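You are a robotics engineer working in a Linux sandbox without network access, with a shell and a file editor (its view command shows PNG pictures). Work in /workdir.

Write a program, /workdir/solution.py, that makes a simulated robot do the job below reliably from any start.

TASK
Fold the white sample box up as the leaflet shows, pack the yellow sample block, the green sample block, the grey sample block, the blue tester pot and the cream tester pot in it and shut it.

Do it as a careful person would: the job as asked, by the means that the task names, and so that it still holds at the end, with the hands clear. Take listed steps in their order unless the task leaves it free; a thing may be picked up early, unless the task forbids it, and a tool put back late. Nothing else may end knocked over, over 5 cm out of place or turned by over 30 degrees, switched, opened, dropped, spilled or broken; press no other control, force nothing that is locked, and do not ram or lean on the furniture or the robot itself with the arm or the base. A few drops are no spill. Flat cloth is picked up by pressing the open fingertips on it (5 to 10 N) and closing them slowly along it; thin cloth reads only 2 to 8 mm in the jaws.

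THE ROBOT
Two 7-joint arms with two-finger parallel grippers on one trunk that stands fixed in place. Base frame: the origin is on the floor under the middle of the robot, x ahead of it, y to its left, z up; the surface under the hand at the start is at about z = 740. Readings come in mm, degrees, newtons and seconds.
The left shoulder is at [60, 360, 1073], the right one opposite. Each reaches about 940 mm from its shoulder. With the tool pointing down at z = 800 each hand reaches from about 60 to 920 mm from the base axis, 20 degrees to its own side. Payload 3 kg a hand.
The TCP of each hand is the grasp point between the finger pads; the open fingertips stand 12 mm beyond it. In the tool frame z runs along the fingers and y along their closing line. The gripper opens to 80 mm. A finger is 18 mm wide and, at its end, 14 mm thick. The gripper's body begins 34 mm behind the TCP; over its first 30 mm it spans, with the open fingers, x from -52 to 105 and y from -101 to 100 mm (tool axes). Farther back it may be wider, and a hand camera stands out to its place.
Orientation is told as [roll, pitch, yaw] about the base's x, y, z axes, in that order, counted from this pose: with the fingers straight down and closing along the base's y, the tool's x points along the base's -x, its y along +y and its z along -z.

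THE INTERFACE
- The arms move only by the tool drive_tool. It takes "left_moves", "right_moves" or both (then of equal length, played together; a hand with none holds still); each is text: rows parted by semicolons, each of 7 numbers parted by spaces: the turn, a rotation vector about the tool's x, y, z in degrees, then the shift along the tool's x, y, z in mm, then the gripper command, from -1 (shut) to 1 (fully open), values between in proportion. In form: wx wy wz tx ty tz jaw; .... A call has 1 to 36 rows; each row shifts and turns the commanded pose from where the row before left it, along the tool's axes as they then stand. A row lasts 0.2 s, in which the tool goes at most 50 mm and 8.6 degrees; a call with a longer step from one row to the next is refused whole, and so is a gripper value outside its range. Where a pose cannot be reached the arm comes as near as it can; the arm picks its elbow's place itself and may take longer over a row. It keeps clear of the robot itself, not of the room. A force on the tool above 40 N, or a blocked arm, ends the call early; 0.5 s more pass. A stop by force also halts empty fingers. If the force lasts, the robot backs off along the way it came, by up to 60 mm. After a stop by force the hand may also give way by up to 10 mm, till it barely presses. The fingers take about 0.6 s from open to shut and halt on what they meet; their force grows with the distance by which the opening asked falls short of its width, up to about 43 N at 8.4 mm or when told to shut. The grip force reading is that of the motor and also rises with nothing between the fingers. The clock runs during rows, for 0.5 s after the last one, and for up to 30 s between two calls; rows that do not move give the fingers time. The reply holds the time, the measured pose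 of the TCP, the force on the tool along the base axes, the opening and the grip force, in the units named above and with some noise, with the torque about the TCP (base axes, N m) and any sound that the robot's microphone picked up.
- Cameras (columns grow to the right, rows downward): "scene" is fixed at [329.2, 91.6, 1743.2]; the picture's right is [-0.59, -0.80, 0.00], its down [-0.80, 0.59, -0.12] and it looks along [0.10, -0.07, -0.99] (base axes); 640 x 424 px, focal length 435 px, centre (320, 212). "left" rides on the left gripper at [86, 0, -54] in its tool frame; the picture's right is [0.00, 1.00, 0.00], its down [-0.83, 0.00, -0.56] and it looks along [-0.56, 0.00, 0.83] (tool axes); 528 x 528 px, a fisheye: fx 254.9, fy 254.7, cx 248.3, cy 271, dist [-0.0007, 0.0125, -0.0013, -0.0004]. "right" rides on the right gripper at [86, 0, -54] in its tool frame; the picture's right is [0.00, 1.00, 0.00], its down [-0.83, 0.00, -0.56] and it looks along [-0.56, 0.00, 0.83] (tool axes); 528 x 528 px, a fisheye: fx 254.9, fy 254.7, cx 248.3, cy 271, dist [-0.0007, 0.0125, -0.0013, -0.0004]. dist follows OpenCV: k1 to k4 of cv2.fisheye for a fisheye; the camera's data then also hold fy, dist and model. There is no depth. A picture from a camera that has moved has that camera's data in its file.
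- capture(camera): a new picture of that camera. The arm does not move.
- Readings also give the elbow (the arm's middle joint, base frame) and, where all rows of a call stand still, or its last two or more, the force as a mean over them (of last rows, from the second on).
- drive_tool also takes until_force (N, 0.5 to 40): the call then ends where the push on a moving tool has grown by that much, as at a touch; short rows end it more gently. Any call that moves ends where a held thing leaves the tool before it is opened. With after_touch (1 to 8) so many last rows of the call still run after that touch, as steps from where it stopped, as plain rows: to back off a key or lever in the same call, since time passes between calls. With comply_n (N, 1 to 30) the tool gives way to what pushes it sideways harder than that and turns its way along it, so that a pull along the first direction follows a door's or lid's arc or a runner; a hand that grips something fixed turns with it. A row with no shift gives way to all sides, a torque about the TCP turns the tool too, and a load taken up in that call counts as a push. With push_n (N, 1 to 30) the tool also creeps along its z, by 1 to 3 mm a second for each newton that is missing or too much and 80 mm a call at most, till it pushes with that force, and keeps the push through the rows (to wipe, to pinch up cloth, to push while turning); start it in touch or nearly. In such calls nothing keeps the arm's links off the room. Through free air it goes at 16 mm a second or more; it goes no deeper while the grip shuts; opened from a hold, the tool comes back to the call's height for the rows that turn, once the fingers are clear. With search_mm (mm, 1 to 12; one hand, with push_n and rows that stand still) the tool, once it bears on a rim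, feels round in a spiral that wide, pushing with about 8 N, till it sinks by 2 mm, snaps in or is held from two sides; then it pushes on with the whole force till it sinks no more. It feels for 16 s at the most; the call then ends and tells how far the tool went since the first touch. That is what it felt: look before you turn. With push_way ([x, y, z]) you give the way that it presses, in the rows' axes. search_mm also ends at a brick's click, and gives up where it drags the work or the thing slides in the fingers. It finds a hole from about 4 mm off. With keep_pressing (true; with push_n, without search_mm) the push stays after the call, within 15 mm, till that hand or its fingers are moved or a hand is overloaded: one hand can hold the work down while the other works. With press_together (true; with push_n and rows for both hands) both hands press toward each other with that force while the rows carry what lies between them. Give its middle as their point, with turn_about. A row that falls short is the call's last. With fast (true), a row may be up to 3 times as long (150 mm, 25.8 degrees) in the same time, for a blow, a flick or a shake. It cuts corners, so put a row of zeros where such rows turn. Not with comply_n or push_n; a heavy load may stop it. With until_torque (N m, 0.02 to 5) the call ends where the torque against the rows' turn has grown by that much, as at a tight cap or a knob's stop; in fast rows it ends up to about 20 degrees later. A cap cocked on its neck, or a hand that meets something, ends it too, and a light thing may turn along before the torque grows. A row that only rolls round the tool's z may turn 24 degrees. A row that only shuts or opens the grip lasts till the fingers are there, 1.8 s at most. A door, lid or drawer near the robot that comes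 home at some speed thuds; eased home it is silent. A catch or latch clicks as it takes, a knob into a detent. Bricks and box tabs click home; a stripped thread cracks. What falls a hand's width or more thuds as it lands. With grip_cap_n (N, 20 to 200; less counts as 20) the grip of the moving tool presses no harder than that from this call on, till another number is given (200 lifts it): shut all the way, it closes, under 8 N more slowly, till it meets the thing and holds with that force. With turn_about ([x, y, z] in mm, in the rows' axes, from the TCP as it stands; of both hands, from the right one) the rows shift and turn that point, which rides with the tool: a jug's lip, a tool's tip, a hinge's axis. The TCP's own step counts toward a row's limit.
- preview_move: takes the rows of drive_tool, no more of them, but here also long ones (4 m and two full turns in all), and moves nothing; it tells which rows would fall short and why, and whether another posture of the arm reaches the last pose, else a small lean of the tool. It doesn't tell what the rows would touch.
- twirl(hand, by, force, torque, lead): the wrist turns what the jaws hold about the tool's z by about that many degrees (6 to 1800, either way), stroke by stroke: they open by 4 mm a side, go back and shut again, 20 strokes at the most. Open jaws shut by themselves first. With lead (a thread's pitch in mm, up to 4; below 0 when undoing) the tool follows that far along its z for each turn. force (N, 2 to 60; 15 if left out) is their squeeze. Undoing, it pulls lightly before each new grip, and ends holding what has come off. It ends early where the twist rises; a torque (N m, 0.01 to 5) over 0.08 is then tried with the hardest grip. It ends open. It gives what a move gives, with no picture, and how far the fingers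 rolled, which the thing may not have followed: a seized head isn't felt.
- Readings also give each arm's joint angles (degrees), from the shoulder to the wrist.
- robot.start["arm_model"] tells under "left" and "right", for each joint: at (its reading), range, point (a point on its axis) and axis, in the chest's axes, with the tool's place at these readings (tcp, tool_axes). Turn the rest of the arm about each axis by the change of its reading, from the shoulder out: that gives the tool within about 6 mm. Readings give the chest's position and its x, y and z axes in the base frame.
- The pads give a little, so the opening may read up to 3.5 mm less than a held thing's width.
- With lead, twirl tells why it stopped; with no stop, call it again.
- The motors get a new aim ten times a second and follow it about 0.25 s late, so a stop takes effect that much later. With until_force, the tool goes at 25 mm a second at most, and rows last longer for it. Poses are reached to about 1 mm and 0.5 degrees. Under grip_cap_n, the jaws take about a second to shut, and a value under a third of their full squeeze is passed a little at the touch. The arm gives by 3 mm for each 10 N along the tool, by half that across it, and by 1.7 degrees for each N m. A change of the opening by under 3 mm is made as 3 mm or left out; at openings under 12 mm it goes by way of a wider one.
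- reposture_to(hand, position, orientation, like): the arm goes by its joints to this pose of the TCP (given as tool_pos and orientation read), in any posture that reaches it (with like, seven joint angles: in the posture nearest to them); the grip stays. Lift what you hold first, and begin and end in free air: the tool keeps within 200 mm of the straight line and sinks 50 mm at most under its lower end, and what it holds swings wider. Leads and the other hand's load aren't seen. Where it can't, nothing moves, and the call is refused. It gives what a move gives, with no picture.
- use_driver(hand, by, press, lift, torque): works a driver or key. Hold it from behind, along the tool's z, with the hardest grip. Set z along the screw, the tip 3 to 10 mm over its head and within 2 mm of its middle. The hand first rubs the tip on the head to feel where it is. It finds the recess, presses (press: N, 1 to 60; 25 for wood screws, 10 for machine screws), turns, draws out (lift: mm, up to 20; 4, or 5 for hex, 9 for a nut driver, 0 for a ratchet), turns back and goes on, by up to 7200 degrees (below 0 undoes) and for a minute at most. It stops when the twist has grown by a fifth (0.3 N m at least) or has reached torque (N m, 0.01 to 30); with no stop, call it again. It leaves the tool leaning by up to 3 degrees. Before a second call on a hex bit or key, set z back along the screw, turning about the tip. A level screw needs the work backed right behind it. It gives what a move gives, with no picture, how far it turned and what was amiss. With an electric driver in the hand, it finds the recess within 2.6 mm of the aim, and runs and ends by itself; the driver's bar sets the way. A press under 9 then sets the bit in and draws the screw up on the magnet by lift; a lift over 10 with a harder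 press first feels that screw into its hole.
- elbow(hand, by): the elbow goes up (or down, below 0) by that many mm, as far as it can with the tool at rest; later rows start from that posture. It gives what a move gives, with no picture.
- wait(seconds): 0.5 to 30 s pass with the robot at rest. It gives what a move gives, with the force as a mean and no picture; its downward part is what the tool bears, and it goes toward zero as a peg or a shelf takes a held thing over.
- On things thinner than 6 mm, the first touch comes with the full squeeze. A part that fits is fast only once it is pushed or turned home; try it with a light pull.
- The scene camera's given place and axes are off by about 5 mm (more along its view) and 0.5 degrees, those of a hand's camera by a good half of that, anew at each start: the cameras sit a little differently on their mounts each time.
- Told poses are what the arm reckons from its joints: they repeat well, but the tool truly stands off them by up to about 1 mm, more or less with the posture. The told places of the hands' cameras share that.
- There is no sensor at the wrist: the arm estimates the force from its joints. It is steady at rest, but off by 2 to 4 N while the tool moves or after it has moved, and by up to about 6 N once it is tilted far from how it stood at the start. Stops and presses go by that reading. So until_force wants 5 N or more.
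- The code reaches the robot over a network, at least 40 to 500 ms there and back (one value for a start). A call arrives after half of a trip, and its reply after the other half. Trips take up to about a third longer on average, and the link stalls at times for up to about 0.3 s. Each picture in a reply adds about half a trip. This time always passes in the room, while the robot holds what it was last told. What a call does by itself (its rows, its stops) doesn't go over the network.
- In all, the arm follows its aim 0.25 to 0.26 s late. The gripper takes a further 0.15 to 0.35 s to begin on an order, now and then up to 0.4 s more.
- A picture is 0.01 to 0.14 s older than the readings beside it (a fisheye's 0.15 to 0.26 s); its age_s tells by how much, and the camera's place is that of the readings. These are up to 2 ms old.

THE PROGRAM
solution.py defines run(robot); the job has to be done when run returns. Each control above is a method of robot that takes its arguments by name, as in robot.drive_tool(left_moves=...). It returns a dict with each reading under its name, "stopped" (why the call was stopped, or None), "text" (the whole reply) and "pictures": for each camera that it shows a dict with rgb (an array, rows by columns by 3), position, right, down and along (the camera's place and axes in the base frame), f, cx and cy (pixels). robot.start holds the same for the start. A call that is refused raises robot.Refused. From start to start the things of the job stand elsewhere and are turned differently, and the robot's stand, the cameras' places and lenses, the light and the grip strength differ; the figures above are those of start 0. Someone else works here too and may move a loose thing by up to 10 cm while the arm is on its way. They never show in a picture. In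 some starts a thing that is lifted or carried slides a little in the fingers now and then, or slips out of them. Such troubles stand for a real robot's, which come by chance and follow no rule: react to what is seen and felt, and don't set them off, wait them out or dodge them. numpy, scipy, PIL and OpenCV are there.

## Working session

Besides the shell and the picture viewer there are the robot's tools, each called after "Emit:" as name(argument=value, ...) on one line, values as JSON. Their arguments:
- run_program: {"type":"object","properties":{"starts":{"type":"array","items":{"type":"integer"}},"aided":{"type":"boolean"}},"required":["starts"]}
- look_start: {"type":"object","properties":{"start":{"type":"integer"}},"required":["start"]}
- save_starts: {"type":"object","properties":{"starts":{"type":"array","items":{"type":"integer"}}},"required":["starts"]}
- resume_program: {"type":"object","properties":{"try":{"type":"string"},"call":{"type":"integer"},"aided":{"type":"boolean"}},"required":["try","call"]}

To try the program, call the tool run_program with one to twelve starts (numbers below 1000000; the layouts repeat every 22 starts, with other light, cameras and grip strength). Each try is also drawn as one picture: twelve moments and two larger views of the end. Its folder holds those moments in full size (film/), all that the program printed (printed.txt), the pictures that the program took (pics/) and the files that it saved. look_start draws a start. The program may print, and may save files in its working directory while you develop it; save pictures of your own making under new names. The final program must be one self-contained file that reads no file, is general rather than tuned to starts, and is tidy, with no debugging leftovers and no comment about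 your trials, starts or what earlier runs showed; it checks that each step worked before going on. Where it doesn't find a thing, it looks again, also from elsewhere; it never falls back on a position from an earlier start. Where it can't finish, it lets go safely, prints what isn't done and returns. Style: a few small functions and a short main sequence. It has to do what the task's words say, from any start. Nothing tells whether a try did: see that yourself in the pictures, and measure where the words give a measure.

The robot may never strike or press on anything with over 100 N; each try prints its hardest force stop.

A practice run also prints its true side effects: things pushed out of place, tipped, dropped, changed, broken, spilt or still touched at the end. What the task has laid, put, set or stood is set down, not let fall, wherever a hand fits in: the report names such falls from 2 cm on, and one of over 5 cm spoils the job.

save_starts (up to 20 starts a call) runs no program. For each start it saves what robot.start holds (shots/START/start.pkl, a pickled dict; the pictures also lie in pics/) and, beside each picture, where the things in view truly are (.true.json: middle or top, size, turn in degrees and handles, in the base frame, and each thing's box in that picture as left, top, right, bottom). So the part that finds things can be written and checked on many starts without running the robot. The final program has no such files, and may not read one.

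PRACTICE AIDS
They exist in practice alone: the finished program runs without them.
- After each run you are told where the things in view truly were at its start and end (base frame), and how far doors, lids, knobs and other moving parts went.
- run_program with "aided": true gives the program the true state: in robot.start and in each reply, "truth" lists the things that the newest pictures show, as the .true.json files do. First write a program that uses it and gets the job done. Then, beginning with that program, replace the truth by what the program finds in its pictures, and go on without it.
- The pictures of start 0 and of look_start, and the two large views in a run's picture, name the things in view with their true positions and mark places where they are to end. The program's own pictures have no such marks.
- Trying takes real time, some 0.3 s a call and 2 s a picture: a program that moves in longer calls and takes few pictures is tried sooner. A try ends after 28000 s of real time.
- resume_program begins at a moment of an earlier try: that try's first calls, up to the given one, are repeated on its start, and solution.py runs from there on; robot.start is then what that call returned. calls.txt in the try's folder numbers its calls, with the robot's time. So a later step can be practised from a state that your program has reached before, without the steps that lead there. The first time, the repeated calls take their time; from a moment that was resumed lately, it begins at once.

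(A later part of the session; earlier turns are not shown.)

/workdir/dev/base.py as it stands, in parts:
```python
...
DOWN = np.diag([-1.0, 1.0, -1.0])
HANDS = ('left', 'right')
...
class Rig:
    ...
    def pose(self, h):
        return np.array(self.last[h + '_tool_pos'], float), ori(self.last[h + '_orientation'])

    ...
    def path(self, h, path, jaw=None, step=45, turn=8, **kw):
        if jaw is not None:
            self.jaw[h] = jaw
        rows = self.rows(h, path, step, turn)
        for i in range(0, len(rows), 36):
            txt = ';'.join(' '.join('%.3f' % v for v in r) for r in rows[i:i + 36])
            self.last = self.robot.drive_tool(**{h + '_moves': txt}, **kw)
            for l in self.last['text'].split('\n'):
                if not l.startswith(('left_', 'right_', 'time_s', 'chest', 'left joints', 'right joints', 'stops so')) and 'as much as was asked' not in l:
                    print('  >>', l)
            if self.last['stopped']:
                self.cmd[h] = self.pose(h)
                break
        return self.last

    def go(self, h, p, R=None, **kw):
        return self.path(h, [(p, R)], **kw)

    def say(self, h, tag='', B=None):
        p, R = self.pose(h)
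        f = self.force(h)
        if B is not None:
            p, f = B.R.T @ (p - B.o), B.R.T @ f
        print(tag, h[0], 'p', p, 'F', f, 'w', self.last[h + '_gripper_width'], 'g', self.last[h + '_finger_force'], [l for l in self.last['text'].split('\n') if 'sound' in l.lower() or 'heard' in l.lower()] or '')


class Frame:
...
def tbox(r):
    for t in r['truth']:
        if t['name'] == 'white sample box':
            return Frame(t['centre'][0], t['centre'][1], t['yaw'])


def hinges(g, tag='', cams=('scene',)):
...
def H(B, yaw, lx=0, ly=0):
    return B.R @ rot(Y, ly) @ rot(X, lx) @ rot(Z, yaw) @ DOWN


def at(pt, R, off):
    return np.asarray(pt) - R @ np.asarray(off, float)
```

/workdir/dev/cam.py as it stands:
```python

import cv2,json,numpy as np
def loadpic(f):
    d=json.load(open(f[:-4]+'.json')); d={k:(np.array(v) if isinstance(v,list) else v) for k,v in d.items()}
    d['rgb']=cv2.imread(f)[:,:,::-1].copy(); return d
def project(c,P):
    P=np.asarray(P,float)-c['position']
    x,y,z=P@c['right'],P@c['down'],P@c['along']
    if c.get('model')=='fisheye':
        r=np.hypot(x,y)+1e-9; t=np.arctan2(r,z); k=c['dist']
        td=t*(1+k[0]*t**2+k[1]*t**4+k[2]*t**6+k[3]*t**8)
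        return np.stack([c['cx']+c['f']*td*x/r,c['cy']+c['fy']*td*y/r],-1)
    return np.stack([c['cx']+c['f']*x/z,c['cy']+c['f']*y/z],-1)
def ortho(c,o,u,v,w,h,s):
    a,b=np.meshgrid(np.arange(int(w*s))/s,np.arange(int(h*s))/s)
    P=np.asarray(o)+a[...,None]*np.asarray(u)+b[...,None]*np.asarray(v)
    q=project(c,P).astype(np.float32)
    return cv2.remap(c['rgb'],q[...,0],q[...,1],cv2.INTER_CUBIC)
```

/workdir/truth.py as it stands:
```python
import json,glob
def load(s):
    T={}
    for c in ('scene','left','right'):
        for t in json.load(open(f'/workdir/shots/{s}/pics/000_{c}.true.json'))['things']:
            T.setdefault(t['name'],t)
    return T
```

```bash
cd /workdir/dev
cat > t5.py <<'E'
import json
def run(robot):
    g = Rig(robot)
    rng = np.random.default_rng(1)
    log = []
    def rec(tag):
        r = g.last
        log.append(dict(tag=tag, text=r['text'].split('\n')[-1], **{k: r[k] for k in r if k.startswith(('left_', 'right_'))}))
        json.dump(log, open('log.json', 'w'))
    B = Frame(0, 0, 0)
    for k in range(16):
        x = rng.uniform(380, 560)
        RL = H(B, -90 + rng.uniform(-20, 20), -rng.uniform(0, 12), rng.uniform(-10, 10))
        RR = H(B, 90 + rng.uniform(-20, 20), rng.uniform(0, 12), rng.uniform(-10, 10))
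        dx = rng.uniform(-130, 130)
        y = rng.uniform(-50, 150)
        g.go('right', [x + dx, y - 350, 800], RR); rec('move'); g.cmd['right'] = g.pose('right')
        g.go('left', [x, y, 800], RL); rec('move'); g.cmd['left'] = g.pose('left')
        if k % 2:
            for h in HANDS:
                try:
                    g.last = robot.elbow(hand=h, by=-rng.uniform(20, 90)); rec('elbow')
                except robot.Refused as e:
                    print(e)
        g.go('right', [x + dx, y - 220, 800], RR); rec('move')
        g.go('right', [x + dx, y - 90, 800], RR, step=6); rec('meet'); g.cmd['right'] = g.pose('right')
        g.go('right', [x + dx, y - 350, 800], RR); rec('move'); g.cmd['right'] = g.pose('right')
    r = robot.preview_move(right_moves='0 0 0 -300 0 0 1;0 0 0 600 0 0 1')
    print(r)
E
sed -i "s/print('  >>', l)/QUIET or print('  >>', l)/; s/^HANDS = /QUIET = False\nHANDS = /" base.py
(cat base.py; echo QUIET=True; cat t5.py) > ../solution.py
```

```text
(no output)
```

Emit:
run_program(starts=[8])

```text
start 8: the program ran to its end; ended at 230 s after 97 calls; force stops 0; side effects: none; picture: runs/011_start8/film.png
truly, at the start (base frame, mm): white sample box middle [487.0, -58.0, 741.0], turned 142.0 degrees; yellow sample block middle [636.0, 175.0, 749.0], turned 97.0 degrees; white sample box inside top [486.0, -59.0, 743.0], turned 142.0 degrees; green sample block middle [730.0, 164.0, 749.0], turned 76.0 degrees; grey sample block middle [748.0, 33.0, 749.0], turned -86.0 degrees; blue tester pot middle [732.0, -163.0, 749.0], turned 167.0 degrees; cream tester pot middle [602.0, -266.0, 749.0], turned -86.0 degrees; white sample box right front ear middle [472.0, 91.0, 741.0], turned to -0.0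 degrees (shut 90.0, open 0.0); white sample box inner wall middle [586.0, 66.0, 741.0], turned to -0.0 degrees (shut 90.0, open 0.0); white sample box wall top middle [569.0, 46.0, 741.0], turned to -0.0 degrees (shut 90.0, open 0.0); white sample box left back ear middle [504.0, -205.0, 741.0], turned to 0.0 degrees (shut 90.0, open 0.0); white sample box front wall middle [553.0, 25.0, 741.0], turned to -0.0 degrees (shut 90.0, open 0.0); white sample box left lid wing middle [432.0, -280.0, 741.0], turned to 0.0 degrees (shut 90.0, open 0.0); white sample box left side middle [570.0, -123.0, 741.0], turned to -0.0 degrees (shut 90.0, open 0.0); white sample box right side middle [405.0, 7.0, 741.0], turned to 0.0 degrees (shut 90.0, open 0.0); white sample box left front ear middle [636.0, -39.0, 741.0], turned to -0.0 degrees (shut 90.0, open 0.0)
truly, at the end (base frame, mm): white sample box middle [487.0, -58.0, 741.0], turned 142.0 degrees; yellow sample block middle [636.0, 175.0, 749.0], turned 97.0 degrees; white sample box inside top [486.0, -59.0, 743.0], turned 142.0 degrees; green sample block middle [730.0, 164.0, 749.0], turned 76.0 degrees; grey sample block middle [748.0, 33.0, 749.0], turned -86.0 degrees; blue tester pot middle [732.0, -163.0, 749.0], turned 167.0 degrees; cream tester pot middle [602.0, -266.0, 749.0], turned -86.0 degrees; white sample box right side middle [405.0, 7.0, 741.0], turned to 0.0 degrees (shut 90.0, open 0.0); white sample box lid flap middle [300.0, -293.0, 741.0], turned to 0.0 degrees (shut 90.0, open 0.0); white sample box right front ear middle [472.0, 91.0, 741.0], turned to -0.0 degrees (shut 90.0, open 0.0); white sample box lid middle [360.0, -219.0, 741.0], turned to -0.0 degrees (shut 90.0, open 0.0);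 white sample box left lid wing middle [432.0, -280.0, 741.0], turned to 0.0 degrees (shut 90.0, open 0.0); white sample box right back ear middle [340.0, -75.0, 741.0], turned to 0.0 degrees (shut 90.0, open 0.0); white sample box front wall middle [553.0, 25.0, 741.0], turned to -0.0 degrees (shut 90.0, open 0.0); white sample box wall top middle [569.0, 46.0, 741.0], turned to -0.0 degrees (shut 90.0, open 0.0); white sample box right lid wing middle [283.0, -162.0, 741.0], turned to 0.0 degrees (shut 90.0, open 0.0)
truly, parts that move: white sample box right front ear turns from 90 (shut) to 0 (open) degrees: -0 at the start, -0 to -0 on the way, -0 at the end; white sample box inner wall turns from 90 (shut) to 0 (open) degrees: -0 at the start, -0 to -0 on the way, -0 at the end; white sample box wall top turns from 90 (shut) to 0 (open) degrees: -0 at the start, -0 to -0 on the way, -0 at the end; white sample box left back ear turns from 90 (shut) to 0 (open) degrees: 0 at the start, 0 to 0 on the way, 0 at the end; white sample box front wall turns from 90 (shut) to 0 (open) degrees: -0 at the start, -0 to -0 on the way, -0 at the end; white sample box left lid wing turns from 90 (shut) to 0 (open) degrees: 0 at the start, 0 to 0 on the way, 0 at the end; white sample box left side turns from 90 (shut) to 0 (open) degrees: -0 at the start, -0 to -0 on the way, -0 at the end; white sample box right side turns from 90 (shut) to 0 (open) degrees: 0 at the start, 0 to 0 on the way, 0 at the end
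{'stopped': None, 'text': 'every row is in reach', 'every row is in reach': '', 'pictures': {}}
```

```bash
cd /workdir/dev; cat > kin.py <<'E'
import numpy as np, pickle
from scipy.spatial.transform import Rotation as Rot
am=pickle.load(open('/workdir/shots/8/start.pkl','rb'))['arm_model']
def fk(h,q):
    m=am[h]; R=np.eye(3); t=np.zeros(3); P=[];A=[]
    for i in range(7):
        a=np.array(m['axis'][i]);a/=np.linalg.norm(a); p=np.array(m['point'][i])
        P.append(R@p+t);A.append(R@a)
        Ri=Rot.from_rotvec(a*np.radians(q[i]-m['at'][i])).as_matrix()
        t=R@(p-Ri@p)+t; R=R@Ri
    o=np.array([0,0,1073])
    return np.array(P)+o,np.array(A),R@np.array(m['tcp'])+t+o,R@np.array(m['tool_axes']).T
E
python3 - <<'E'
from kin import *
import json
np.set_printoptions(precision=2,suppress=True,linewidth=200)
for h in ('left','right'):
    P,A,p,R=fk(h,np.zeros(7)); print(P.round(1).tolist(),A.round(2).tolist(),p,R.round(2).tolist(),sep='\n')
np.set_printoptions(precision=0)
L=json.load(open('/workdir/runs/011_start8/log.json'))
for r in L:
    if r['tag'] in('meet',):
        PL,AL,pl,_=fk('left',r['left_joint angles']); PR,AR,pr,_=fk('right',r['right_joint angles'])
        print(np.array(r['left_joint angles']),np.array(r['right_joint angles']),pl-pr,'w',np.linalg.norm(PL[5]-PR[5]).round(),np.abs(pl-r['left_tool_pos']).max().round(1),r['text'][-70:-30])
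for r in L[:24]:
    print(r['tag'],np.array(r['right_tool_pos']),np.array(r['right_joint angles']),np.array(r['right_elbow']))
E
```

```text
[[60.0, 360.0, 1073.0], [60.0, 360.0, 1073.0], [60.0, 360.0, 1389.0], [142.5, 360.0, 1389.0], [60.0, 359.9, 1773.0], [60.0, 359.9, 1773.0], [-28.0, 360.0, 1880.1]]
[[0.0, 0.0, -1.0], [0.0, 1.0, 0.0], [0.0, 0.0, -1.0], [0.0, 1.0, 0.0], [0.0, 0.0, -1.0], [0.0, 1.0, 0.0], [0.0, 0.0, -1.0]]
[ -28.09  359.98 1980.07]
[[1.0, 0.0, -0.0], [-0.0, 1.0, -0.0], [0.0, 0.0, 1.0]]
[[60.0, -360.0, 1073.0], [60.0, -360.0, 1073.0], [60.0, -360.0, 1389.0], [142.5, -360.0, 1389.0], [60.1, -360.0, 1773.1], [60.1, -360.0, 1773.1], [-27.9, -360.0, 1880.1]]
[[0.0, 0.0, 1.0], [0.0, 1.0, 0.0], [0.0, 0.0, 1.0], [0.0, 1.0, 0.0], [0.0, 0.0, 1.0], [0.0, 1.0, 0.0], [0.0, -0.0, 1.0]]
[ -27.88 -360.04 1980.06]
[[1.0, 0.0, 0.0], [-0.0, 1.0, -0.0], [-0.0, 0.0, 1.0]]
[ 21.  25.  14. 130.   1.  32. -40.] [  6.  27.  30. 133. -12.  26. -37.] [23. 91. -0.] w 226.0 0.4 chest axes: [[1.0, 0.0, 0.0], [0.
[-13.  31.  48. 142. -64.  21.  10.] [ 133.   34.  -65.  153.   79.   32. -105.] [97. 89.  1.] w 272.0 0.4 chest axes: [[1.0, 0.0, 0.0], [0.0, 1.0,
[-15.  54.  55. 111. -46.  48. -34.] [  65.   23.  -28.  140.   52.   23. -118.] [57. 90. -1.] w 248.0 0.5 chest axes: [[1.0, 0.0, 0.0], [0.
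[-29.  62.  64. 114. -68.  57. -19.] [  90.   34.  -48.  131.   60.   42. -105.] [121.  89.   1.] w 251.0 0.2 chest axes: [[1.0, 0.0, 0.0], [0.0, 1.0,
[-23.  60.  63. 119. -78.  46.  10.] [ 17.  28.   8. 126.   4.  24. -82.] [-67.  90.  -1.] w 256.0 0.9 chest axes: [[1.0, 0.0, 0.0], [0.
[-52.  74.  73. 130. -92.  56.  -7.] [ -6.  57.  48.  98. -63.  46. -31.] [-90.  90.  -2.] w 309.0 0.4 chest axes: [[1.0, 0.0, 0.0], [0.
[-54.  74.  75. 140. -85.  61. -29.] [-12.  45.  53. 124. -67.  37. -16.] [-35.  90.   0.] w 303.0 0.4 chest axes: [[1.0, 0.0, 0.0], [0.
[-51.  92.  82. 118. -86.  82. -38.] [-18.  71.  65. 100. -82.  54.  -8.] [-46.  89.  -1.] w 303.0 0.6 chest axes: [[1.0, 0.0, 0.0], [0.
[-40.  81.  75. 125. -96.  63. -14.] [-38.  60.  70. 135. -71.  56. -20.] [87. 88.  1.] w 300.0 0.3 chest axes: [[1.0, 0.0, 0.0], [0.
[-49.  84.  78. 137. -96.  75.   6.] [128.  45. -66. 142.  78.  41. -70.] [103.  90.  -1.] w 272.0 0.4 chest axes: [[1.0, 0.0, 0.0], [0.
[-60.  82.  76. 133. -87.  66. -22.] [110.  53. -61. 122.  72.  50. -98.] [77. 89. -0.] w 268.0 0.4 chest axes: [[1.0, 0.0, 0.0], [0.
[ -42.   91.   81.  134. -102.   83.   -6.] [  95.   27.  -41.  144.   76.   16. -116.] [30. 91.  1.] w 228.0 0.7 chest axes: [[1.0, 0.0, 0.0], [0.
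[-37.  82.  76. 124. -93.  66.  10.] [  98.   29.  -47.  145.   71.   18. -101.] [78. 91.  1.] w 270.0 0.3 chest axes: [[1.0, 0.0, 0.0], [0.0, 1.0,
[-62.  94.  80. 138. -90.  81. -22.] [  92.   44.  -48.  119.   66.   46. -102.] [-26.  91.   0.] w 242.0 0.3 chest axes: [[1.0, 0.0, 0.0], [0.
[ -45.   78.   77.  142. -100.   72.    8.] [ 36.  24.   4. 138.  18.  10. -68.] [-69.  90.   2.] w 253.0 0.4 chest axes: [[1.0, 0.0, 0.0], [0.
[ -44.   89.   79.  137. -102.   77.   23.] [ 130.   50.  -72.  147.   79.   53. -110.] [82. 92.  1.] w 243.0 0.6 chest axes: [[1.0, 0.0, 0.0], [0.0, 1.0,
move [ 448. -290.  800.] [  3.  12.   7. 152.  13.  21. -85.] [ 208. -343. 1364.]
move [ 449. -290.  800.] [  3.  12.   6. 152.  13.  22. -85.] [ 207. -343. 1364.]
move [ 448. -160.  800.] [ 15.  17.  11. 146.  11.  22. -67.] [ 218. -302. 1353.]
meet [449. -32. 800.] [  6.  27.  30. 133. -12.  26. -37.] [ 263. -296. 1321.]
move [ 448. -289.  800.] [-26.  15.  32. 153.  -6.  21. -72.] [ 213. -386. 1360.]
move [ 296. -319.  799.] [ 114.   14.  -81.  174.   86.   17. -153.] [  98. -244. 1376.]
move [ 296. -319.  800.] [ 114.   14.  -81.  174.   86.   17. -153.] [  98. -244. 1376.]
elbow [ 296. -318.  800.] [ 114.   14.  -81.  174.   86.   17. -153.] [  98. -244. 1376.]
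elbow [ 296. -318.  800.] [ 119.   28.  -82.  174.   92.   30. -153.] [  55. -182. 1347.]
move [ 289. -189.  799.] [ 134.   28.  -74.  167.   88.   27. -126.] [   3. -184. 1342.]
meet [290. -59. 799.] [ 133.   34.  -65.  153.   79.   32. -105.] [ -26. -157. 1314.]
move [ 289. -287.  800.] [ 126.   26.  -82.  174.   93.   28. -148.] [  37. -192. 1352.]
move [ 457. -368.  800.] [  76.   40.  -69.  148.   76.   47. -166.] [ 191. -160. 1295.]
move [ 457. -368.  801.] [  76.   40.  -69.  148.   76.   47. -166.] [ 190. -160. 1296.]
move [ 457. -237.  800.] [  91.   39.  -66.  146.   78.   44. -149.] [ 132. -136. 1299.]
meet [ 458. -107.  800.] [  65.   23.  -28.  140.   52.   23. -118.] [ 175. -206. 1337.]
move [ 458. -368.  800.] [  43.   17.  -39.  151.   53.   25. -153.] [ 209. -291. 1355.]
move [ 435. -295.  800.] [  54.   16.  -40.  152.   43.   30. -126.] [ 190. -272. 1360.]
move [ 435. -296.  801.] [  54.   16.  -41.  152.   42.   30. -126.] [ 189. -273. 1360.]
elbow [ 435. -296.  801.] [  54.   16.  -41.  152.   42.   30. -126.] [ 190. -273. 1360.]
elbow [ 435. -296.  801.] [  76.   26.  -60.  150.   58.   39. -136.] [ 172. -205. 1338.]
move [ 434. -164.  800.] [  86.   28.  -54.  143.   60.   39. -120.] [ 140. -173. 1328.]
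meet [434. -34. 799.] [  90.   34.  -48.  131.   60.   42. -105.] [ 122. -137. 1303.]
move [ 436. -292.  800.] [  76.   27.  -60.  149.   58.   40. -136.] [ 172. -203. 1336.]
```

```bash
cd /workdir
python3 -c "
from truth import *
import numpy as np
for s in range(22):
    T={}
    for k in (s,s+22):
        if k<40: T.update(load(k))
    f=lambda n:(T[n]['centre'],T[n].get('yaw',T[n].get('axis'))) if n in T else None
    print(s,T['white sample box']['centre'][:2],T['white sample box']['yaw'],'door',f('utility room door lever'),'barrel',f('sprayer pump barrel'),'leaf',f('leaflet'),'tray',f('orange scrap tray'),f('worn piston seal'))
"
python3 - <<'E'
import sys,pickle,cv2,numpy as np
sys.path.insert(0,'/workdir/dev')
from cam import *
ims=[]
for s in (1,5,12,13,20,8):
    c=pickle.load(open(f'/workdir/shots/{s}/start.pkl','rb'))['pictures']['scene']
    im=ortho(c,[1100,800,741],[0,-1,0],[-1,0,0],1600,1100,0.38)
    for x in range(0,1101,200): cv2.line(im,(0,int((1100-x)*.38)),(8,int((1100-x)*.38)),(255,0,0),2); cv2.putText(im,str(x),(10,int((1100-x)*.38)),0,.4,(255,0,0))
    for y in range(-600,601,200): cv2.putText(im,str(y),(int((800-y)*.38)-10,410),0,.4,(255,0,0))
    cv2.putText(im,str(s),(560,25),0,0.9,(255,0,0),2)
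    ims.append(im)
cv2.imwrite('/workdir/v/a.png',np.vstack([np.hstack(ims[:3]),np.hstack(ims[3:])])[:,:,::-1])
E
```

```text
0 [379.0, 91.0] -19.0 door ([866.0, -491.0, 1021.0], [1.0, -0.03, 0.0]) barrel ([804.0, 493.0, 815.0], -60.0) leaf ([811.0, 24.0, 873.0], -94.0) tray None None
1 [734.0, 65.0] 164.0 door None barrel ([346.0, -343.0, 815.0], 120.0) leaf ([356.0, 133.0, 873.0], 85.0) tray None None
2 [434.0, 49.0] 159.0 door None barrel ([804.0, 393.0, 815.0], -60.0) leaf ([797.0, -22.0, 873.0], -87.0) tray ([540.0, 480.0, 752.0], -90.0) None
3 [486.0, 22.0] 144.0 door None barrel None leaf None tray ([640.0, 480.0, 752.0], -90.0) ([520.0, 520.0, 747.0], -90.0)
4 [427.0, 6.0] -2.0 door None barrel ([804.0, 393.0, 815.0], -60.0) leaf ([784.0, -42.0, 873.0], -91.0) tray ([540.0, 480.0, 752.0], -90.0) None
5 [734.0, 27.0] 0.0 door None barrel ([396.0, -393.0, 815.0], 120.0) leaf ([407.0, 29.0, 873.0], 98.0) tray None None
6 [532.0, 50.0] -165.0 door None barrel None leaf None tray None None
7 [373.0, 95.0] -168.0 door ([866.0, -491.0, 1021.0], [1.0, -0.03, 0.0]) barrel ([804.0, 493.0, 815.0], -60.0) leaf None tray ([540.0, 580.0, 752.0], -90.0) ([420.0, 620.0, 747.0], -90.0)
8 [487.0, -58.0] 142.0 door None barrel None leaf ([912.0, 57.0, 873.0], -90.0) tray None None
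9 [386.0, 73.0] -13.0 door None barrel ([804.0, 393.0, 815.0], -60.0) leaf ([799.0, 65.0, 873.0], -85.0) tray ([540.0, 480.0, 752.0], -90.0) None
10 [376.0, -17.0] -155.0 door None barrel ([804.0, 393.0, 815.0], -60.0) leaf None tray None None
11 [461.0, 41.0] 154.0 door None barrel None leaf ([850.0, 45.0, 873.0], -89.0) tray None None
12 [732.0, 26.0] -2.0 door ([284.0, 491.0, 1021.0], [-1.0, 0.04, 0.0]) barrel ([346.0, -493.0, 815.0], 120.0) leaf ([352.0, -15.0, 873.0], 98.0) tray None None
13 [710.0, -209.0] 9.0 door None barrel ([346.0, -443.0, 815.0], 120.0) leaf ([349.0, 36.0, 873.0], 92.0) tray None None
14 [455.0, 200.0] -170.0 door None barrel None leaf ([823.0, 0.0, 873.0], -89.0) tray None None
15 [457.0, -129.0] -179.0 door None barrel None leaf None tray ([640.0, 480.0, 752.0], -90.0) None
16 [470.0, 126.0] -161.0 door None barrel None leaf ([829.0, -31.0, 873.0], -94.0) tray None None
17 [432.0, -18.0] -157.0 door None barrel None leaf None tray ([590.0, 530.0, 752.0], -90.0) None
18 [427.0, -85.0] -159.0 door None barrel None leaf None tray None None
19 [456.0, 62.0] -15.0 door None barrel None leaf None tray None None
20 [744.0, 167.0] -10.0 door None barrel ([346.0, -343.0, 815.0], 120.0) leaf ([351.0, 144.0, 873.0], 93.0) tray None None
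21 [441.0, -51.0] 159.0 door None barrel ([854.0, 343.0, 815.0], -60.0) leaf None tray ([590.0, 430.0, 752.0], -90.0) None
```

View /workdir/v/a.png

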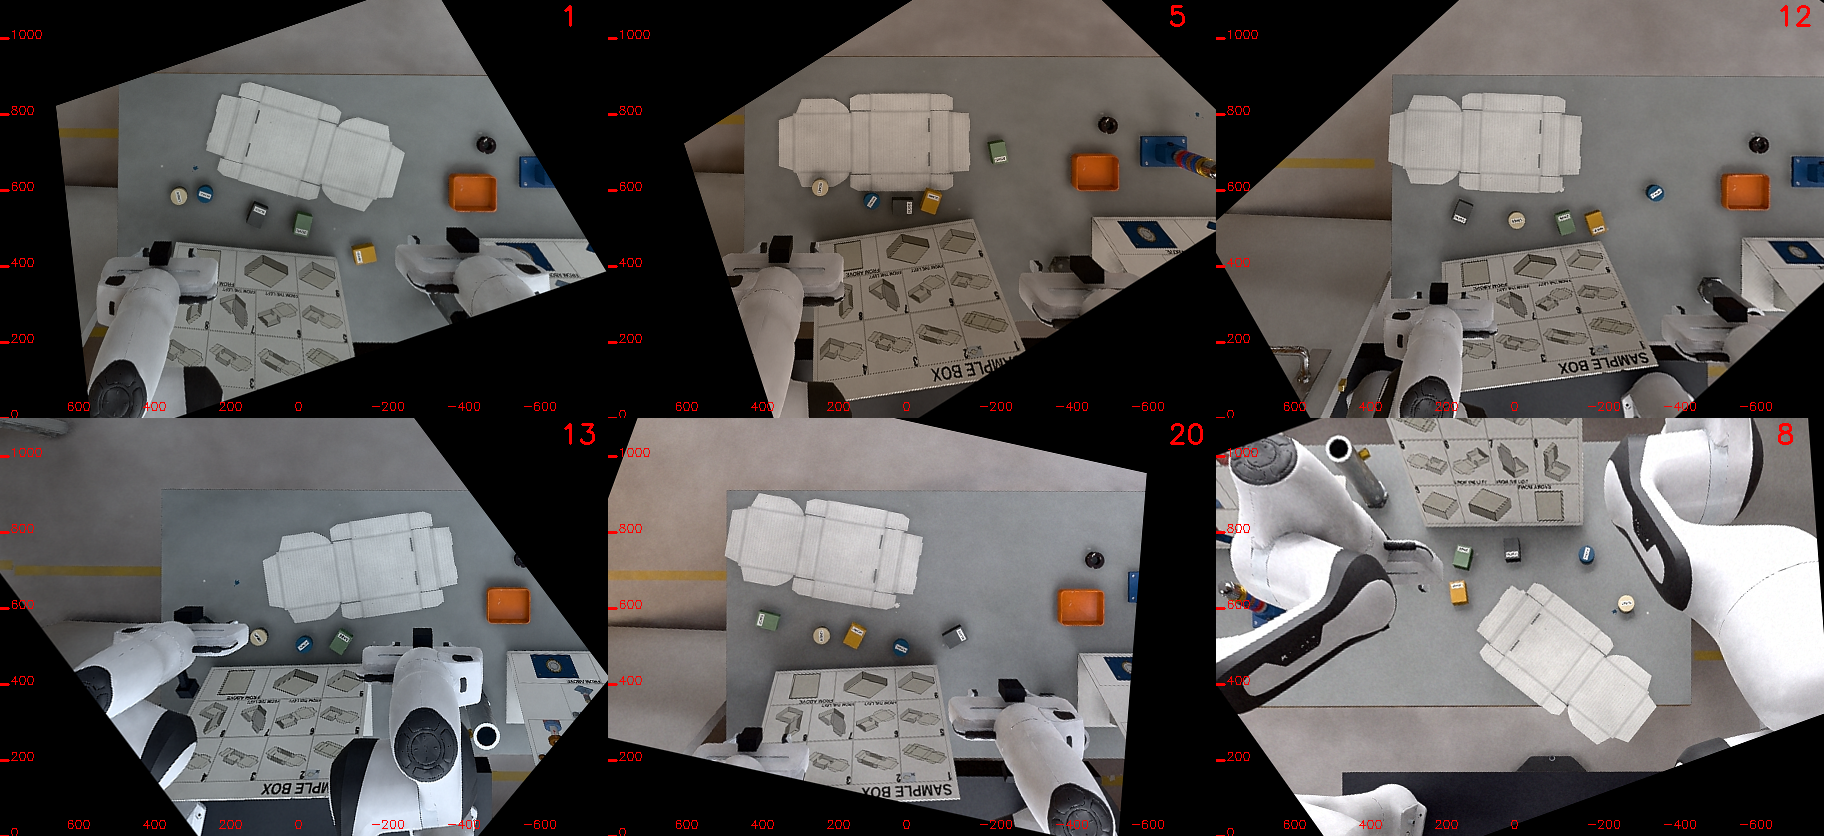

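```bash
cd /workdir/dev
cat > t6.py <<'E'
def run(robot):
    g = Rig(robot)
    B = tbox(robot.start)
    RL = H(B, -90, -15)
    g.go('left', B(0, 200, 150), RL, jaw=80)
    R = H(B, 90, 18, -2.5)
    g.go('right', B(-100, -120, 150), R, jaw=80)
    g.go('left', B(0, 92, 25), RL)
    g.go('left', B(0, 92, 10), until_force=6, step=2); g.say('left', 'touch', B)
    g.path('left', [g.cmd['left']] * 5, push_n=25, keep_pressing=True); g.say('left', 'press', B)
    sgn = np.sign((R @ Y) @ B.R[:, 0])
    off = (9, -sgn * 40, 12)
    y = -5
    g.go('right', at(B(-135, y, 10), R, off), R)
    g.go('right', at(B(-135, y, -3), R, off), until_force=5, step=2); g.say('right', 'table', B)
    z0 = (g.pose('right')[0] + R @ off)[2] - 740
    print('z0', z0)
    g.go('right', at(B(-123, y, z0), R, off), step=4); g.say('right', 'preload', B); g.say('left', '', B)
    def arc(a, r=41.5):
        a = np.radians(a)
        return at(B(-81.5 - r * np.cos(a), y, z0 + r * np.sin(a)), R, off), R
    for a0, a1 in ((0, 30), (30, 60)):
        g.path('right', [arc(a) for a in np.linspace(a0, a1, 5)[1:]]); g.say('right', 'a %s' % a1, B); g.say('left', '', B)
        hinges(g, 'a %s' % a1, ('left',))
    g.go('right', at(B(-135, y, 40), R, off)); hinges(g, 'release', ('left',))
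    R = H(B, 90, 18, -20)
    g.go('right', at(B(-135, y, 12), R, off), R)
    for x, z in ((-110, 25), (-83, 34), (-73, 34), (-63, 30), (-53, 22)):
        g.go('right', at(B(x, y, z), R, off), step=8); g.say('right', 'x %s' % x, B); hinges(g, 'push', ('left',))
        g.go('right', at(B(-125, y, 20), R, off), step=8); hinges(g, 'release', ('left',))
    robot.wait(seconds=20); hinges(g, 'later', ('left', 'scene'))
E
cat base.py t6.py > ../solution.py
```

```text
(no output)
```

Emit:
run_program(starts=[4], aided=true)

```text
start 4: the program ran to its end; ended at 70 s after 38 calls; force stops 0; side effects: sample box back is still touched; picture: runs/012_start4/film.png
truly, at the start (base frame, mm): white sample box middle [427.0, 6.0, 742.0], turned -2.0 degrees; yellow sample block middle [610.0, 242.0, 749.0], turned 153.0 degrees; white sample box inside top [427.0, 8.0, 743.0], turned -2.0 degrees; green sample block middle [634.0, 125.0, 749.0], turned -52.0 degrees; grey sample block middle [612.0, -97.0, 749.0], turned 76.0 degrees; blue tester pot middle [544.0, -192.0, 749.0], turned -110.0 degrees; cream tester pot middle [615.0, -207.0, 749.0], turned 18.0 degrees; white sample box right lid wing middle [531.0, 210.0, 741.0], turned to 0.0 degrees (shut 90.0, open 0.0); white sample box lid middle [435.0, 211.0, 741.0], turned to 0.1 degrees (shut 90.0, open 0.0); white sample box right back ear middle [536.0, 106.0, 742.0], turned to -0.0 degrees (shut 90.0, open 0.0); white sample box lid flap middle [440.0, 306.0, 741.0], turned to -0.0 degrees (shut 90.0, open 0.0); white sample box back wall middle [431.0, 111.0, 742.0], turned to -0.1 degrees (shut 90.0, open 0.0); white sample box left lid wing middle [341.0, 218.0, 741.0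], turned to 0.0 degrees (shut 90.0, open 0.0); white sample box left back ear middle [326.0, 115.0, 742.0], turned to -0.0 degrees (shut 90.0, open 0.0); white sample box right side middle [532.0, 1.0, 742.0], turned to -0.0 degrees (shut 90.0, open 0.0); white sample box right front ear middle [527.0, -106.0, 742.0], turned to 0.0 degrees (shut 90.0, open 0.0)
truly, at the end (base frame, mm): white sample box middle [431.0, 4.0, 742.0], turned -2.0 degrees; yellow sample block middle [610.0, 242.0, 749.0], turned 153.0 degrees; white sample box inside top [431.0, 5.0, 743.0], turned -2.0 degrees; green sample block middle [634.0, 125.0, 749.0], turned -52.0 degrees; grey sample block middle [612.0, -97.0, 749.0], turned 76.0 degrees; blue tester pot middle [544.0, -192.0, 749.0], turned -110.0 degrees; cream tester pot middle [615.0, -207.0, 749.0], turned 18.0 degrees; white sample box back wall middle [434.0, 109.0, 741.0], turned to 0.1 degrees (shut 90.0, open 0.0); white sample box left side middle [326.0, 6.0, 742.0], turned to -0.0 degrees (shut 90.0, open 0.0); white sample box left back ear middle [329.0, 111.0, 742.0], turned to 1.1 degrees (shut 90.0, open 0.0); white sample box right back ear middle [539.0, 105.0, 742.0], turned to 0.5 degrees (shut 90.0, open 0.0); white sample box lid middle [437.0, 209.0, 742.0], turned to 0.1 degrees (shut 90.0, open 0.0); white sample box left front ear middle [323.0, -101.0, 742.0], turned to -0.2 degrees (shut 90.0, open 0.0); white sample box right side middle [536.0, 1.0, 742.0], turned to -0.0 degrees (shut 90.0, open 0.0); white sample box left lid wing middle [342.0, 214.0, 742.0], turned to 0.0 degrees (shut 90.0, open 0.0); white sample box right lid wing middle [532.0, 209.0, 742.0], turned to 0.0 degrees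 (shut 90.0, open 0.0)
truly, parts that move: white sample box right lid wing turns from 90 (shut) to 0 (open) degrees: 0 at the start, 0 to 0 on the way, 0 at the end; white sample box lid turns from 90 (shut) to 0 (open) degrees: 0.1 at the start, 0 to 0.1 on the way, 0.1 at the end; white sample box right back ear turns from 90 (shut) to 0 (open) degrees: -0 at the start, -0 to 6.7 on the way, 0.5 at the end; white sample box lid flap turns from 90 (shut) to 0 (open) degrees: -0 at the start, -0 to -0 on the way, -0 at the end; white sample box back wall turns from 90 (shut) to 0 (open) degrees: -0.1 at the start, -0.1 to 7.1 on the way, 0.1 at the end; white sample box left lid wing turns from 90 (shut) to 0 (open) degrees: 0 at the start, 0 to 0 on the way, 0 at the end; white sample box left back ear turns from 90 (shut) to 0 (open) degrees: -0 at the start, -0 to 5.9 on the way, 1.1 at the end; white sample box right side turns from 90 (shut) to 0 (open) degrees: -0 at the start, -0 to -0 on the way, -0 at the end
touch l p [ 0.3 92.3 17.1] F [ 0.  -0.9  1.3] w 80.1 g 0.1 
press l p [ 0.4 92.  16.7] F [-3.7  4.6 23.7] w 80.1 g 0.1 
table r p [-96.6   0.2  16.7] F [-0.7 -1.1  1.6] w 80.1 g 0.0 
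z0 0.7749027426247039
preload r p [-86.5  -0.7  16. ] F [-9.4 -0.2  3.6] w 80.1 g 0.1 
 l p [ 1.3 91.1 16.6] F [-2.3  2.6 24.4] w 80.1 g 0.0 
a 30 r p [-83.1  -0.5  35.1] F [-12.9  -3.2  -2.2] w 80.1 g 0.5 
 l p [ 3.  91.  16.5] F [ 1.4  1.1 23. ] w 80.1 g 0.0 
a 30 BOX ([431.0, 5.0, 751.0], -1.0, 7) bw=7 ls=12 lbe=6 rbe=6
  >> right hand out of reach, approached as far as the arm can: row 2 (row 2: the arm would meet the other arm; short by 5.0 mm and 0.0 degrees)
a 60 r p [-81.4  -0.7  38.6] F [-13.8  -2.7  -1.6] w 80.1 g 0.3 
 l p [ 3.5 90.6 16.4] F [ 2.2  1.3 25.6] w 79.8 g 0.0 
a 60 BOX ([432.0, 5.0, 752.0], -1.0, 7) bw=7 ls=15 lbe=6 rbe=7
release BOX ([432.0, 4.0, 742.0], -1.0, 0) lbe=1
x -110 r p [-90.1   0.2  40.5] F [-0.9 -1.2  0. ] w 80.1 g 0.0 
push BOX ([432.0, 4.0, 742.0], -1.0, 0) lbe=1
release BOX ([432.0, 4.0, 742.0], -1.0, 0) lbe=1
x -83 r p [-62.9   0.   49.4] F [-0.3 -0.3  0.2] w 80.1 g 0.1 
push BOX ([432.0, 4.0, 742.0], -1.0, 0) lbe=1
release BOX ([432.0, 4.0, 742.0], -1.0, 0) lbe=1
x -73 r p [-52.4  -0.5  50.1] F [-1.7 -0.2  0.2] w 80.1 g 0.1 
push BOX ([432.0, 4.0, 742.0], -1.0, 0) lbe=1
release BOX ([431.0, 4.0, 742.0], -1.0, 0) lbe=1
x -63 r p [-43.   -0.7  44.8] F [-0.8  0.5  1. ] w 80.1 g 0.0 
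push BOX ([431.0, 4.0, 742.0], -1.0, 0) lbe=1
release BOX ([431.0, 4.0, 742.0], -1.0, 0) lbe=1
x -53 r p [-33.3   0.1  37.1] F [-3.4 -1.   2.6] w 80.1 g 0.0 
push BOX ([431.0, 4.0, 742.0], -1.0, 0) lbe=1
release BOX ([431.0, 4.0, 742.0], -2.0, 0) lbe=1
later BOX ([431.0, 4.0, 742.0], -2.0, 0) lbe=1
```

```bash
cd /workdir/dev
cat > ik.py <<'E'
import numpy as np
from scipy.spatial.transform import Rotation as Rot
LIM = np.array([[-164, 164], [-99, 99], [-164, 164], [6, 174], [-164, 164], [-33, 179], [-209, 119.]])
S = np.array([60, -360, 1073.])
def rr(ax, a):
    return Rot.from_rotvec(np.multiply.outer(np.radians(a), np.eye(3)[ax])).as_matrix()
def mir(h):
    return np.diag([1., -1 if h == 'left' else 1, 1])
def frames(q):
    q = np.atleast_2d(q)
    R3 = rr(2, q[:, 0]) @ rr(1, q[:, 1]) @ rr(2, q[:, 2]); R4 = R3 @ rr(1, q[:, 3]); R5 = R4 @ rr(2, q[:, 4]); R6 = R5 @ rr(1, q[:, 5]); R7 = R6 @ rr(2, q[:, 6])
    E = S + R3 @ [82.5, 0, 316]; W = E + R4 @ [-82.5, 0, 384]; T = W + R6 @ [-88, 0, 207]
    return (S, R3), (E, R4), (W, R5), (W, R6), (T, R7)
def postures(h, p, R, step=3):
    M = mir(h); p = M @ p; R = M @ R @ M
    q7 = np.tile(np.arange(-209, 119., step), 2); sg = np.repeat([1, -1], len(q7) // 2)
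    R6 = R @ rr(2, -q7); d = p - R6 @ [-88, 0, 207] - S
    L1, L2 = np.hypot(82.5, 316), np.hypot(82.5, 384)
    with np.errstate(invalid='ignore'):
        q4 = np.degrees(np.arccos(((d * d).sum(1) - L1 ** 2 - L2 ** 2) / (2 * L1 * L2)) + np.arctan(82.5 / 316) + np.arctan(82.5 / 384))
        c, s = np.cos(np.radians(q4)), np.sin(np.radians(q4))
        a, b = 82.5 * c - 316 * s - 82.5, 82.5 * s + 316 * c + 384
        dx, dz = (d * R6[:, :, 0]).sum(1), (d * R6[:, :, 2]).sum(1)
        t = np.arctan2(dx, dz) + sg * np.arccos(b / np.hypot(dx, dz))
    ok = np.isfinite(t)
    if not ok.any(): return np.zeros((0, 7))
    q7, q4, a, b, d, t, R6 = (v[ok] for v in (q7, q4, a, b, d, t, R6))
    q6 = (-np.degrees(t) + 90) % 360 - 90
    R5 = R6 @ rr(1, -q6); f = R5[:, :, 2]; x4 = (d - b[:, None] * f) / a[:, None]
    q5 = np.degrees(np.arctan2(-(x4 * R5[:, :, 1]).sum(1), (x4 * R5[:, :, 0]).sum(1)))
    R3 = R5 @ rr(2, -q5) @ rr(1, -q4)
    q = np.column_stack([Rot.from_matrix(R3).as_euler('ZYZ', degrees=True), q4, q5, q6, q7])
    return q[((q > LIM[:, 0]) & (q < LIM[:, 1])).all(1)]
CAPS = [(0, (0, 0, 0), (0, 0, 250), 65, 'upper'), (1, (0, -55, 0), (0, 55, 0), 60, 'elbow'), (2, (0, 0, -310), (0, 0, -200), 58, 'fore'),
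        (2, (0, 45, -190), (0, 85, 0), 46, 'plate'), (3, (0, -5, 0), (-88, 0, 0), 50, 'l6'), (3, (-88, 0, -35), (-88, 0, 75), 46, 'l7')]
def spheres(h, q, n=6):
    F = frames(q); P = []; r = []; nm = []
    for k, a, b, rad, name in CAPS:
        for v in np.linspace(a, b, n):
            P.append(F[k][0] + F[k][1] @ v); r.append(rad); nm.append(name)
    return np.stack(P, 1) @ mir(h), np.array(r), nm
E
cat > t7.py <<'E'
import json
def run(robot):
    g = Rig(robot)
    rng = np.random.default_rng(2)
    log = []
    def rec(tag):
        r = g.last
        log.append(dict(tag=tag, text=[l for l in r['text'].split('\n') if 'reach' in l], **{k: r[k] for k in r if k.startswith(('left_', 'right_'))}))
        json.dump(log, open('log.json', 'w'))
    def repo(h, p, R, ey):
        Q = postures(h, np.array(p), R)
        E = frames(Q)[1][0]
        q = Q[np.argmin(np.abs(E[:, 1] + ey) + 1000 * (E[:, 2] < 1150))]
        try:
            g.last = robot.reposture_to(hand=h, position=list(map(float, p)), orientation=Rot.from_matrix(R @ DOWN).as_euler('xyz', degrees=True).tolist(), like=q.tolist())
            print(h, ey, q, g.last[h + '_joint angles'], g.last['time_s'])
        except robot.Refused as e:
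            print(e)
        g.cmd[h] = g.pose(h); rec('repo')
    B = Frame(0, 0, 0)
    for k in range(22):
        x = rng.uniform(420, 600)
        RL = H(B, -90 + rng.uniform(-10, 10), -rng.uniform(0, 12), rng.uniform(-10, 10))
        RR = H(B, 90 + rng.uniform(-10, 10), rng.uniform(0, 12), rng.uniform(-10, 10))
        dx = rng.uniform(-100, 100)
        y = rng.uniform(0, 100)
        repo('right', [x + dx, y - 330, 820], RR, rng.uniform(200, 400))
        repo('left', [x, y, 820], RL, rng.uniform(150, 400))
        g.go('right', [x + dx, y - 220, 820], RR); rec('move')
        g.go('right', [x + dx, y - 80, 820], RR, step=5); rec('meet'); g.cmd['right'] = g.pose('right')
        g.go('right', [x + dx, y - 350, 820], RR); rec('move'); g.cmd['right'] = g.pose('right')
E
(cat base.py ik.py; echo QUIET=True; cat t7.py) > ../solution.py
python3 - <<'E'
from ik import *
import json
np.set_printoptions(precision=1,suppress=True,linewidth=200)
L=json.load(open('/workdir/runs/011_start8/log.json'))
for r in L[:30:7]:
  for h in ('left','right'):
    R=Rot.from_euler('xyz',r[h+'_orientation'],degrees=True).as_matrix()@np.diag([-1,1,-1.])
    Q=postures(h,np.array(r[h+'_tool_pos']),R,0.5); q=np.array(r[h+'_joint angles'])
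    print(len(Q),q,Q[np.argmin(np.abs(Q-q).sum(1))])
E
```

```text
192 [ 15.9 -10.    5.5 132.6   1.1  57.4  20.6] [-97.2  19.4 122.  132.  -19.   60.   36. ]
211 [  3.1  12.5   6.6 152.3  12.8  21.4 -84.9] [  3.5  12.5   6.2 152.3  13.   21.4 -85. ]
347 [-13.3  31.2  47.9 141.8 -64.2  20.9  10.4] [-13.5  31.3  48.1 141.8 -64.4  21.   10.5]
249 [ 113.6   14.4  -81.2  173.7   85.9   17.3 -152.9] [ 114.1   15.2  -81.5  173.7   86.3   18.1 -153. ]
172 [-15.   54.5  54.9 111.2 -45.9  47.7 -34.3] [-14.8  54.3  54.7 111.3 -45.6  47.6 -34.5]
313 [  90.8   38.6  -66.   145.9   78.2   43.5 -148.7] [  91.5   39.7  -66.6  145.9   79.1   44.6 -149. ]
178 [-29.3  61.8  64.3 113.5 -67.7  57.  -19.2] [-29.5  62.4  64.7 113.4 -68.2  57.5 -19. ]
212 [  86.    28.3  -54.4  143.4   59.9   39.4 -120. ] [  85.8   28.2  -54.3  143.4   59.7   39.3 -120. ]
203 [-22.6  59.5  62.5 119.3 -77.4  45.9  10.4] [-23.   60.1  63.1 119.3 -78.   46.6  10.5]
203 [ -11.7   22.7    9.4  136.     6.7   22.3 -112.8] [ -11.4   22.6    9.1  136.     7.    22.3 -113. ]
```

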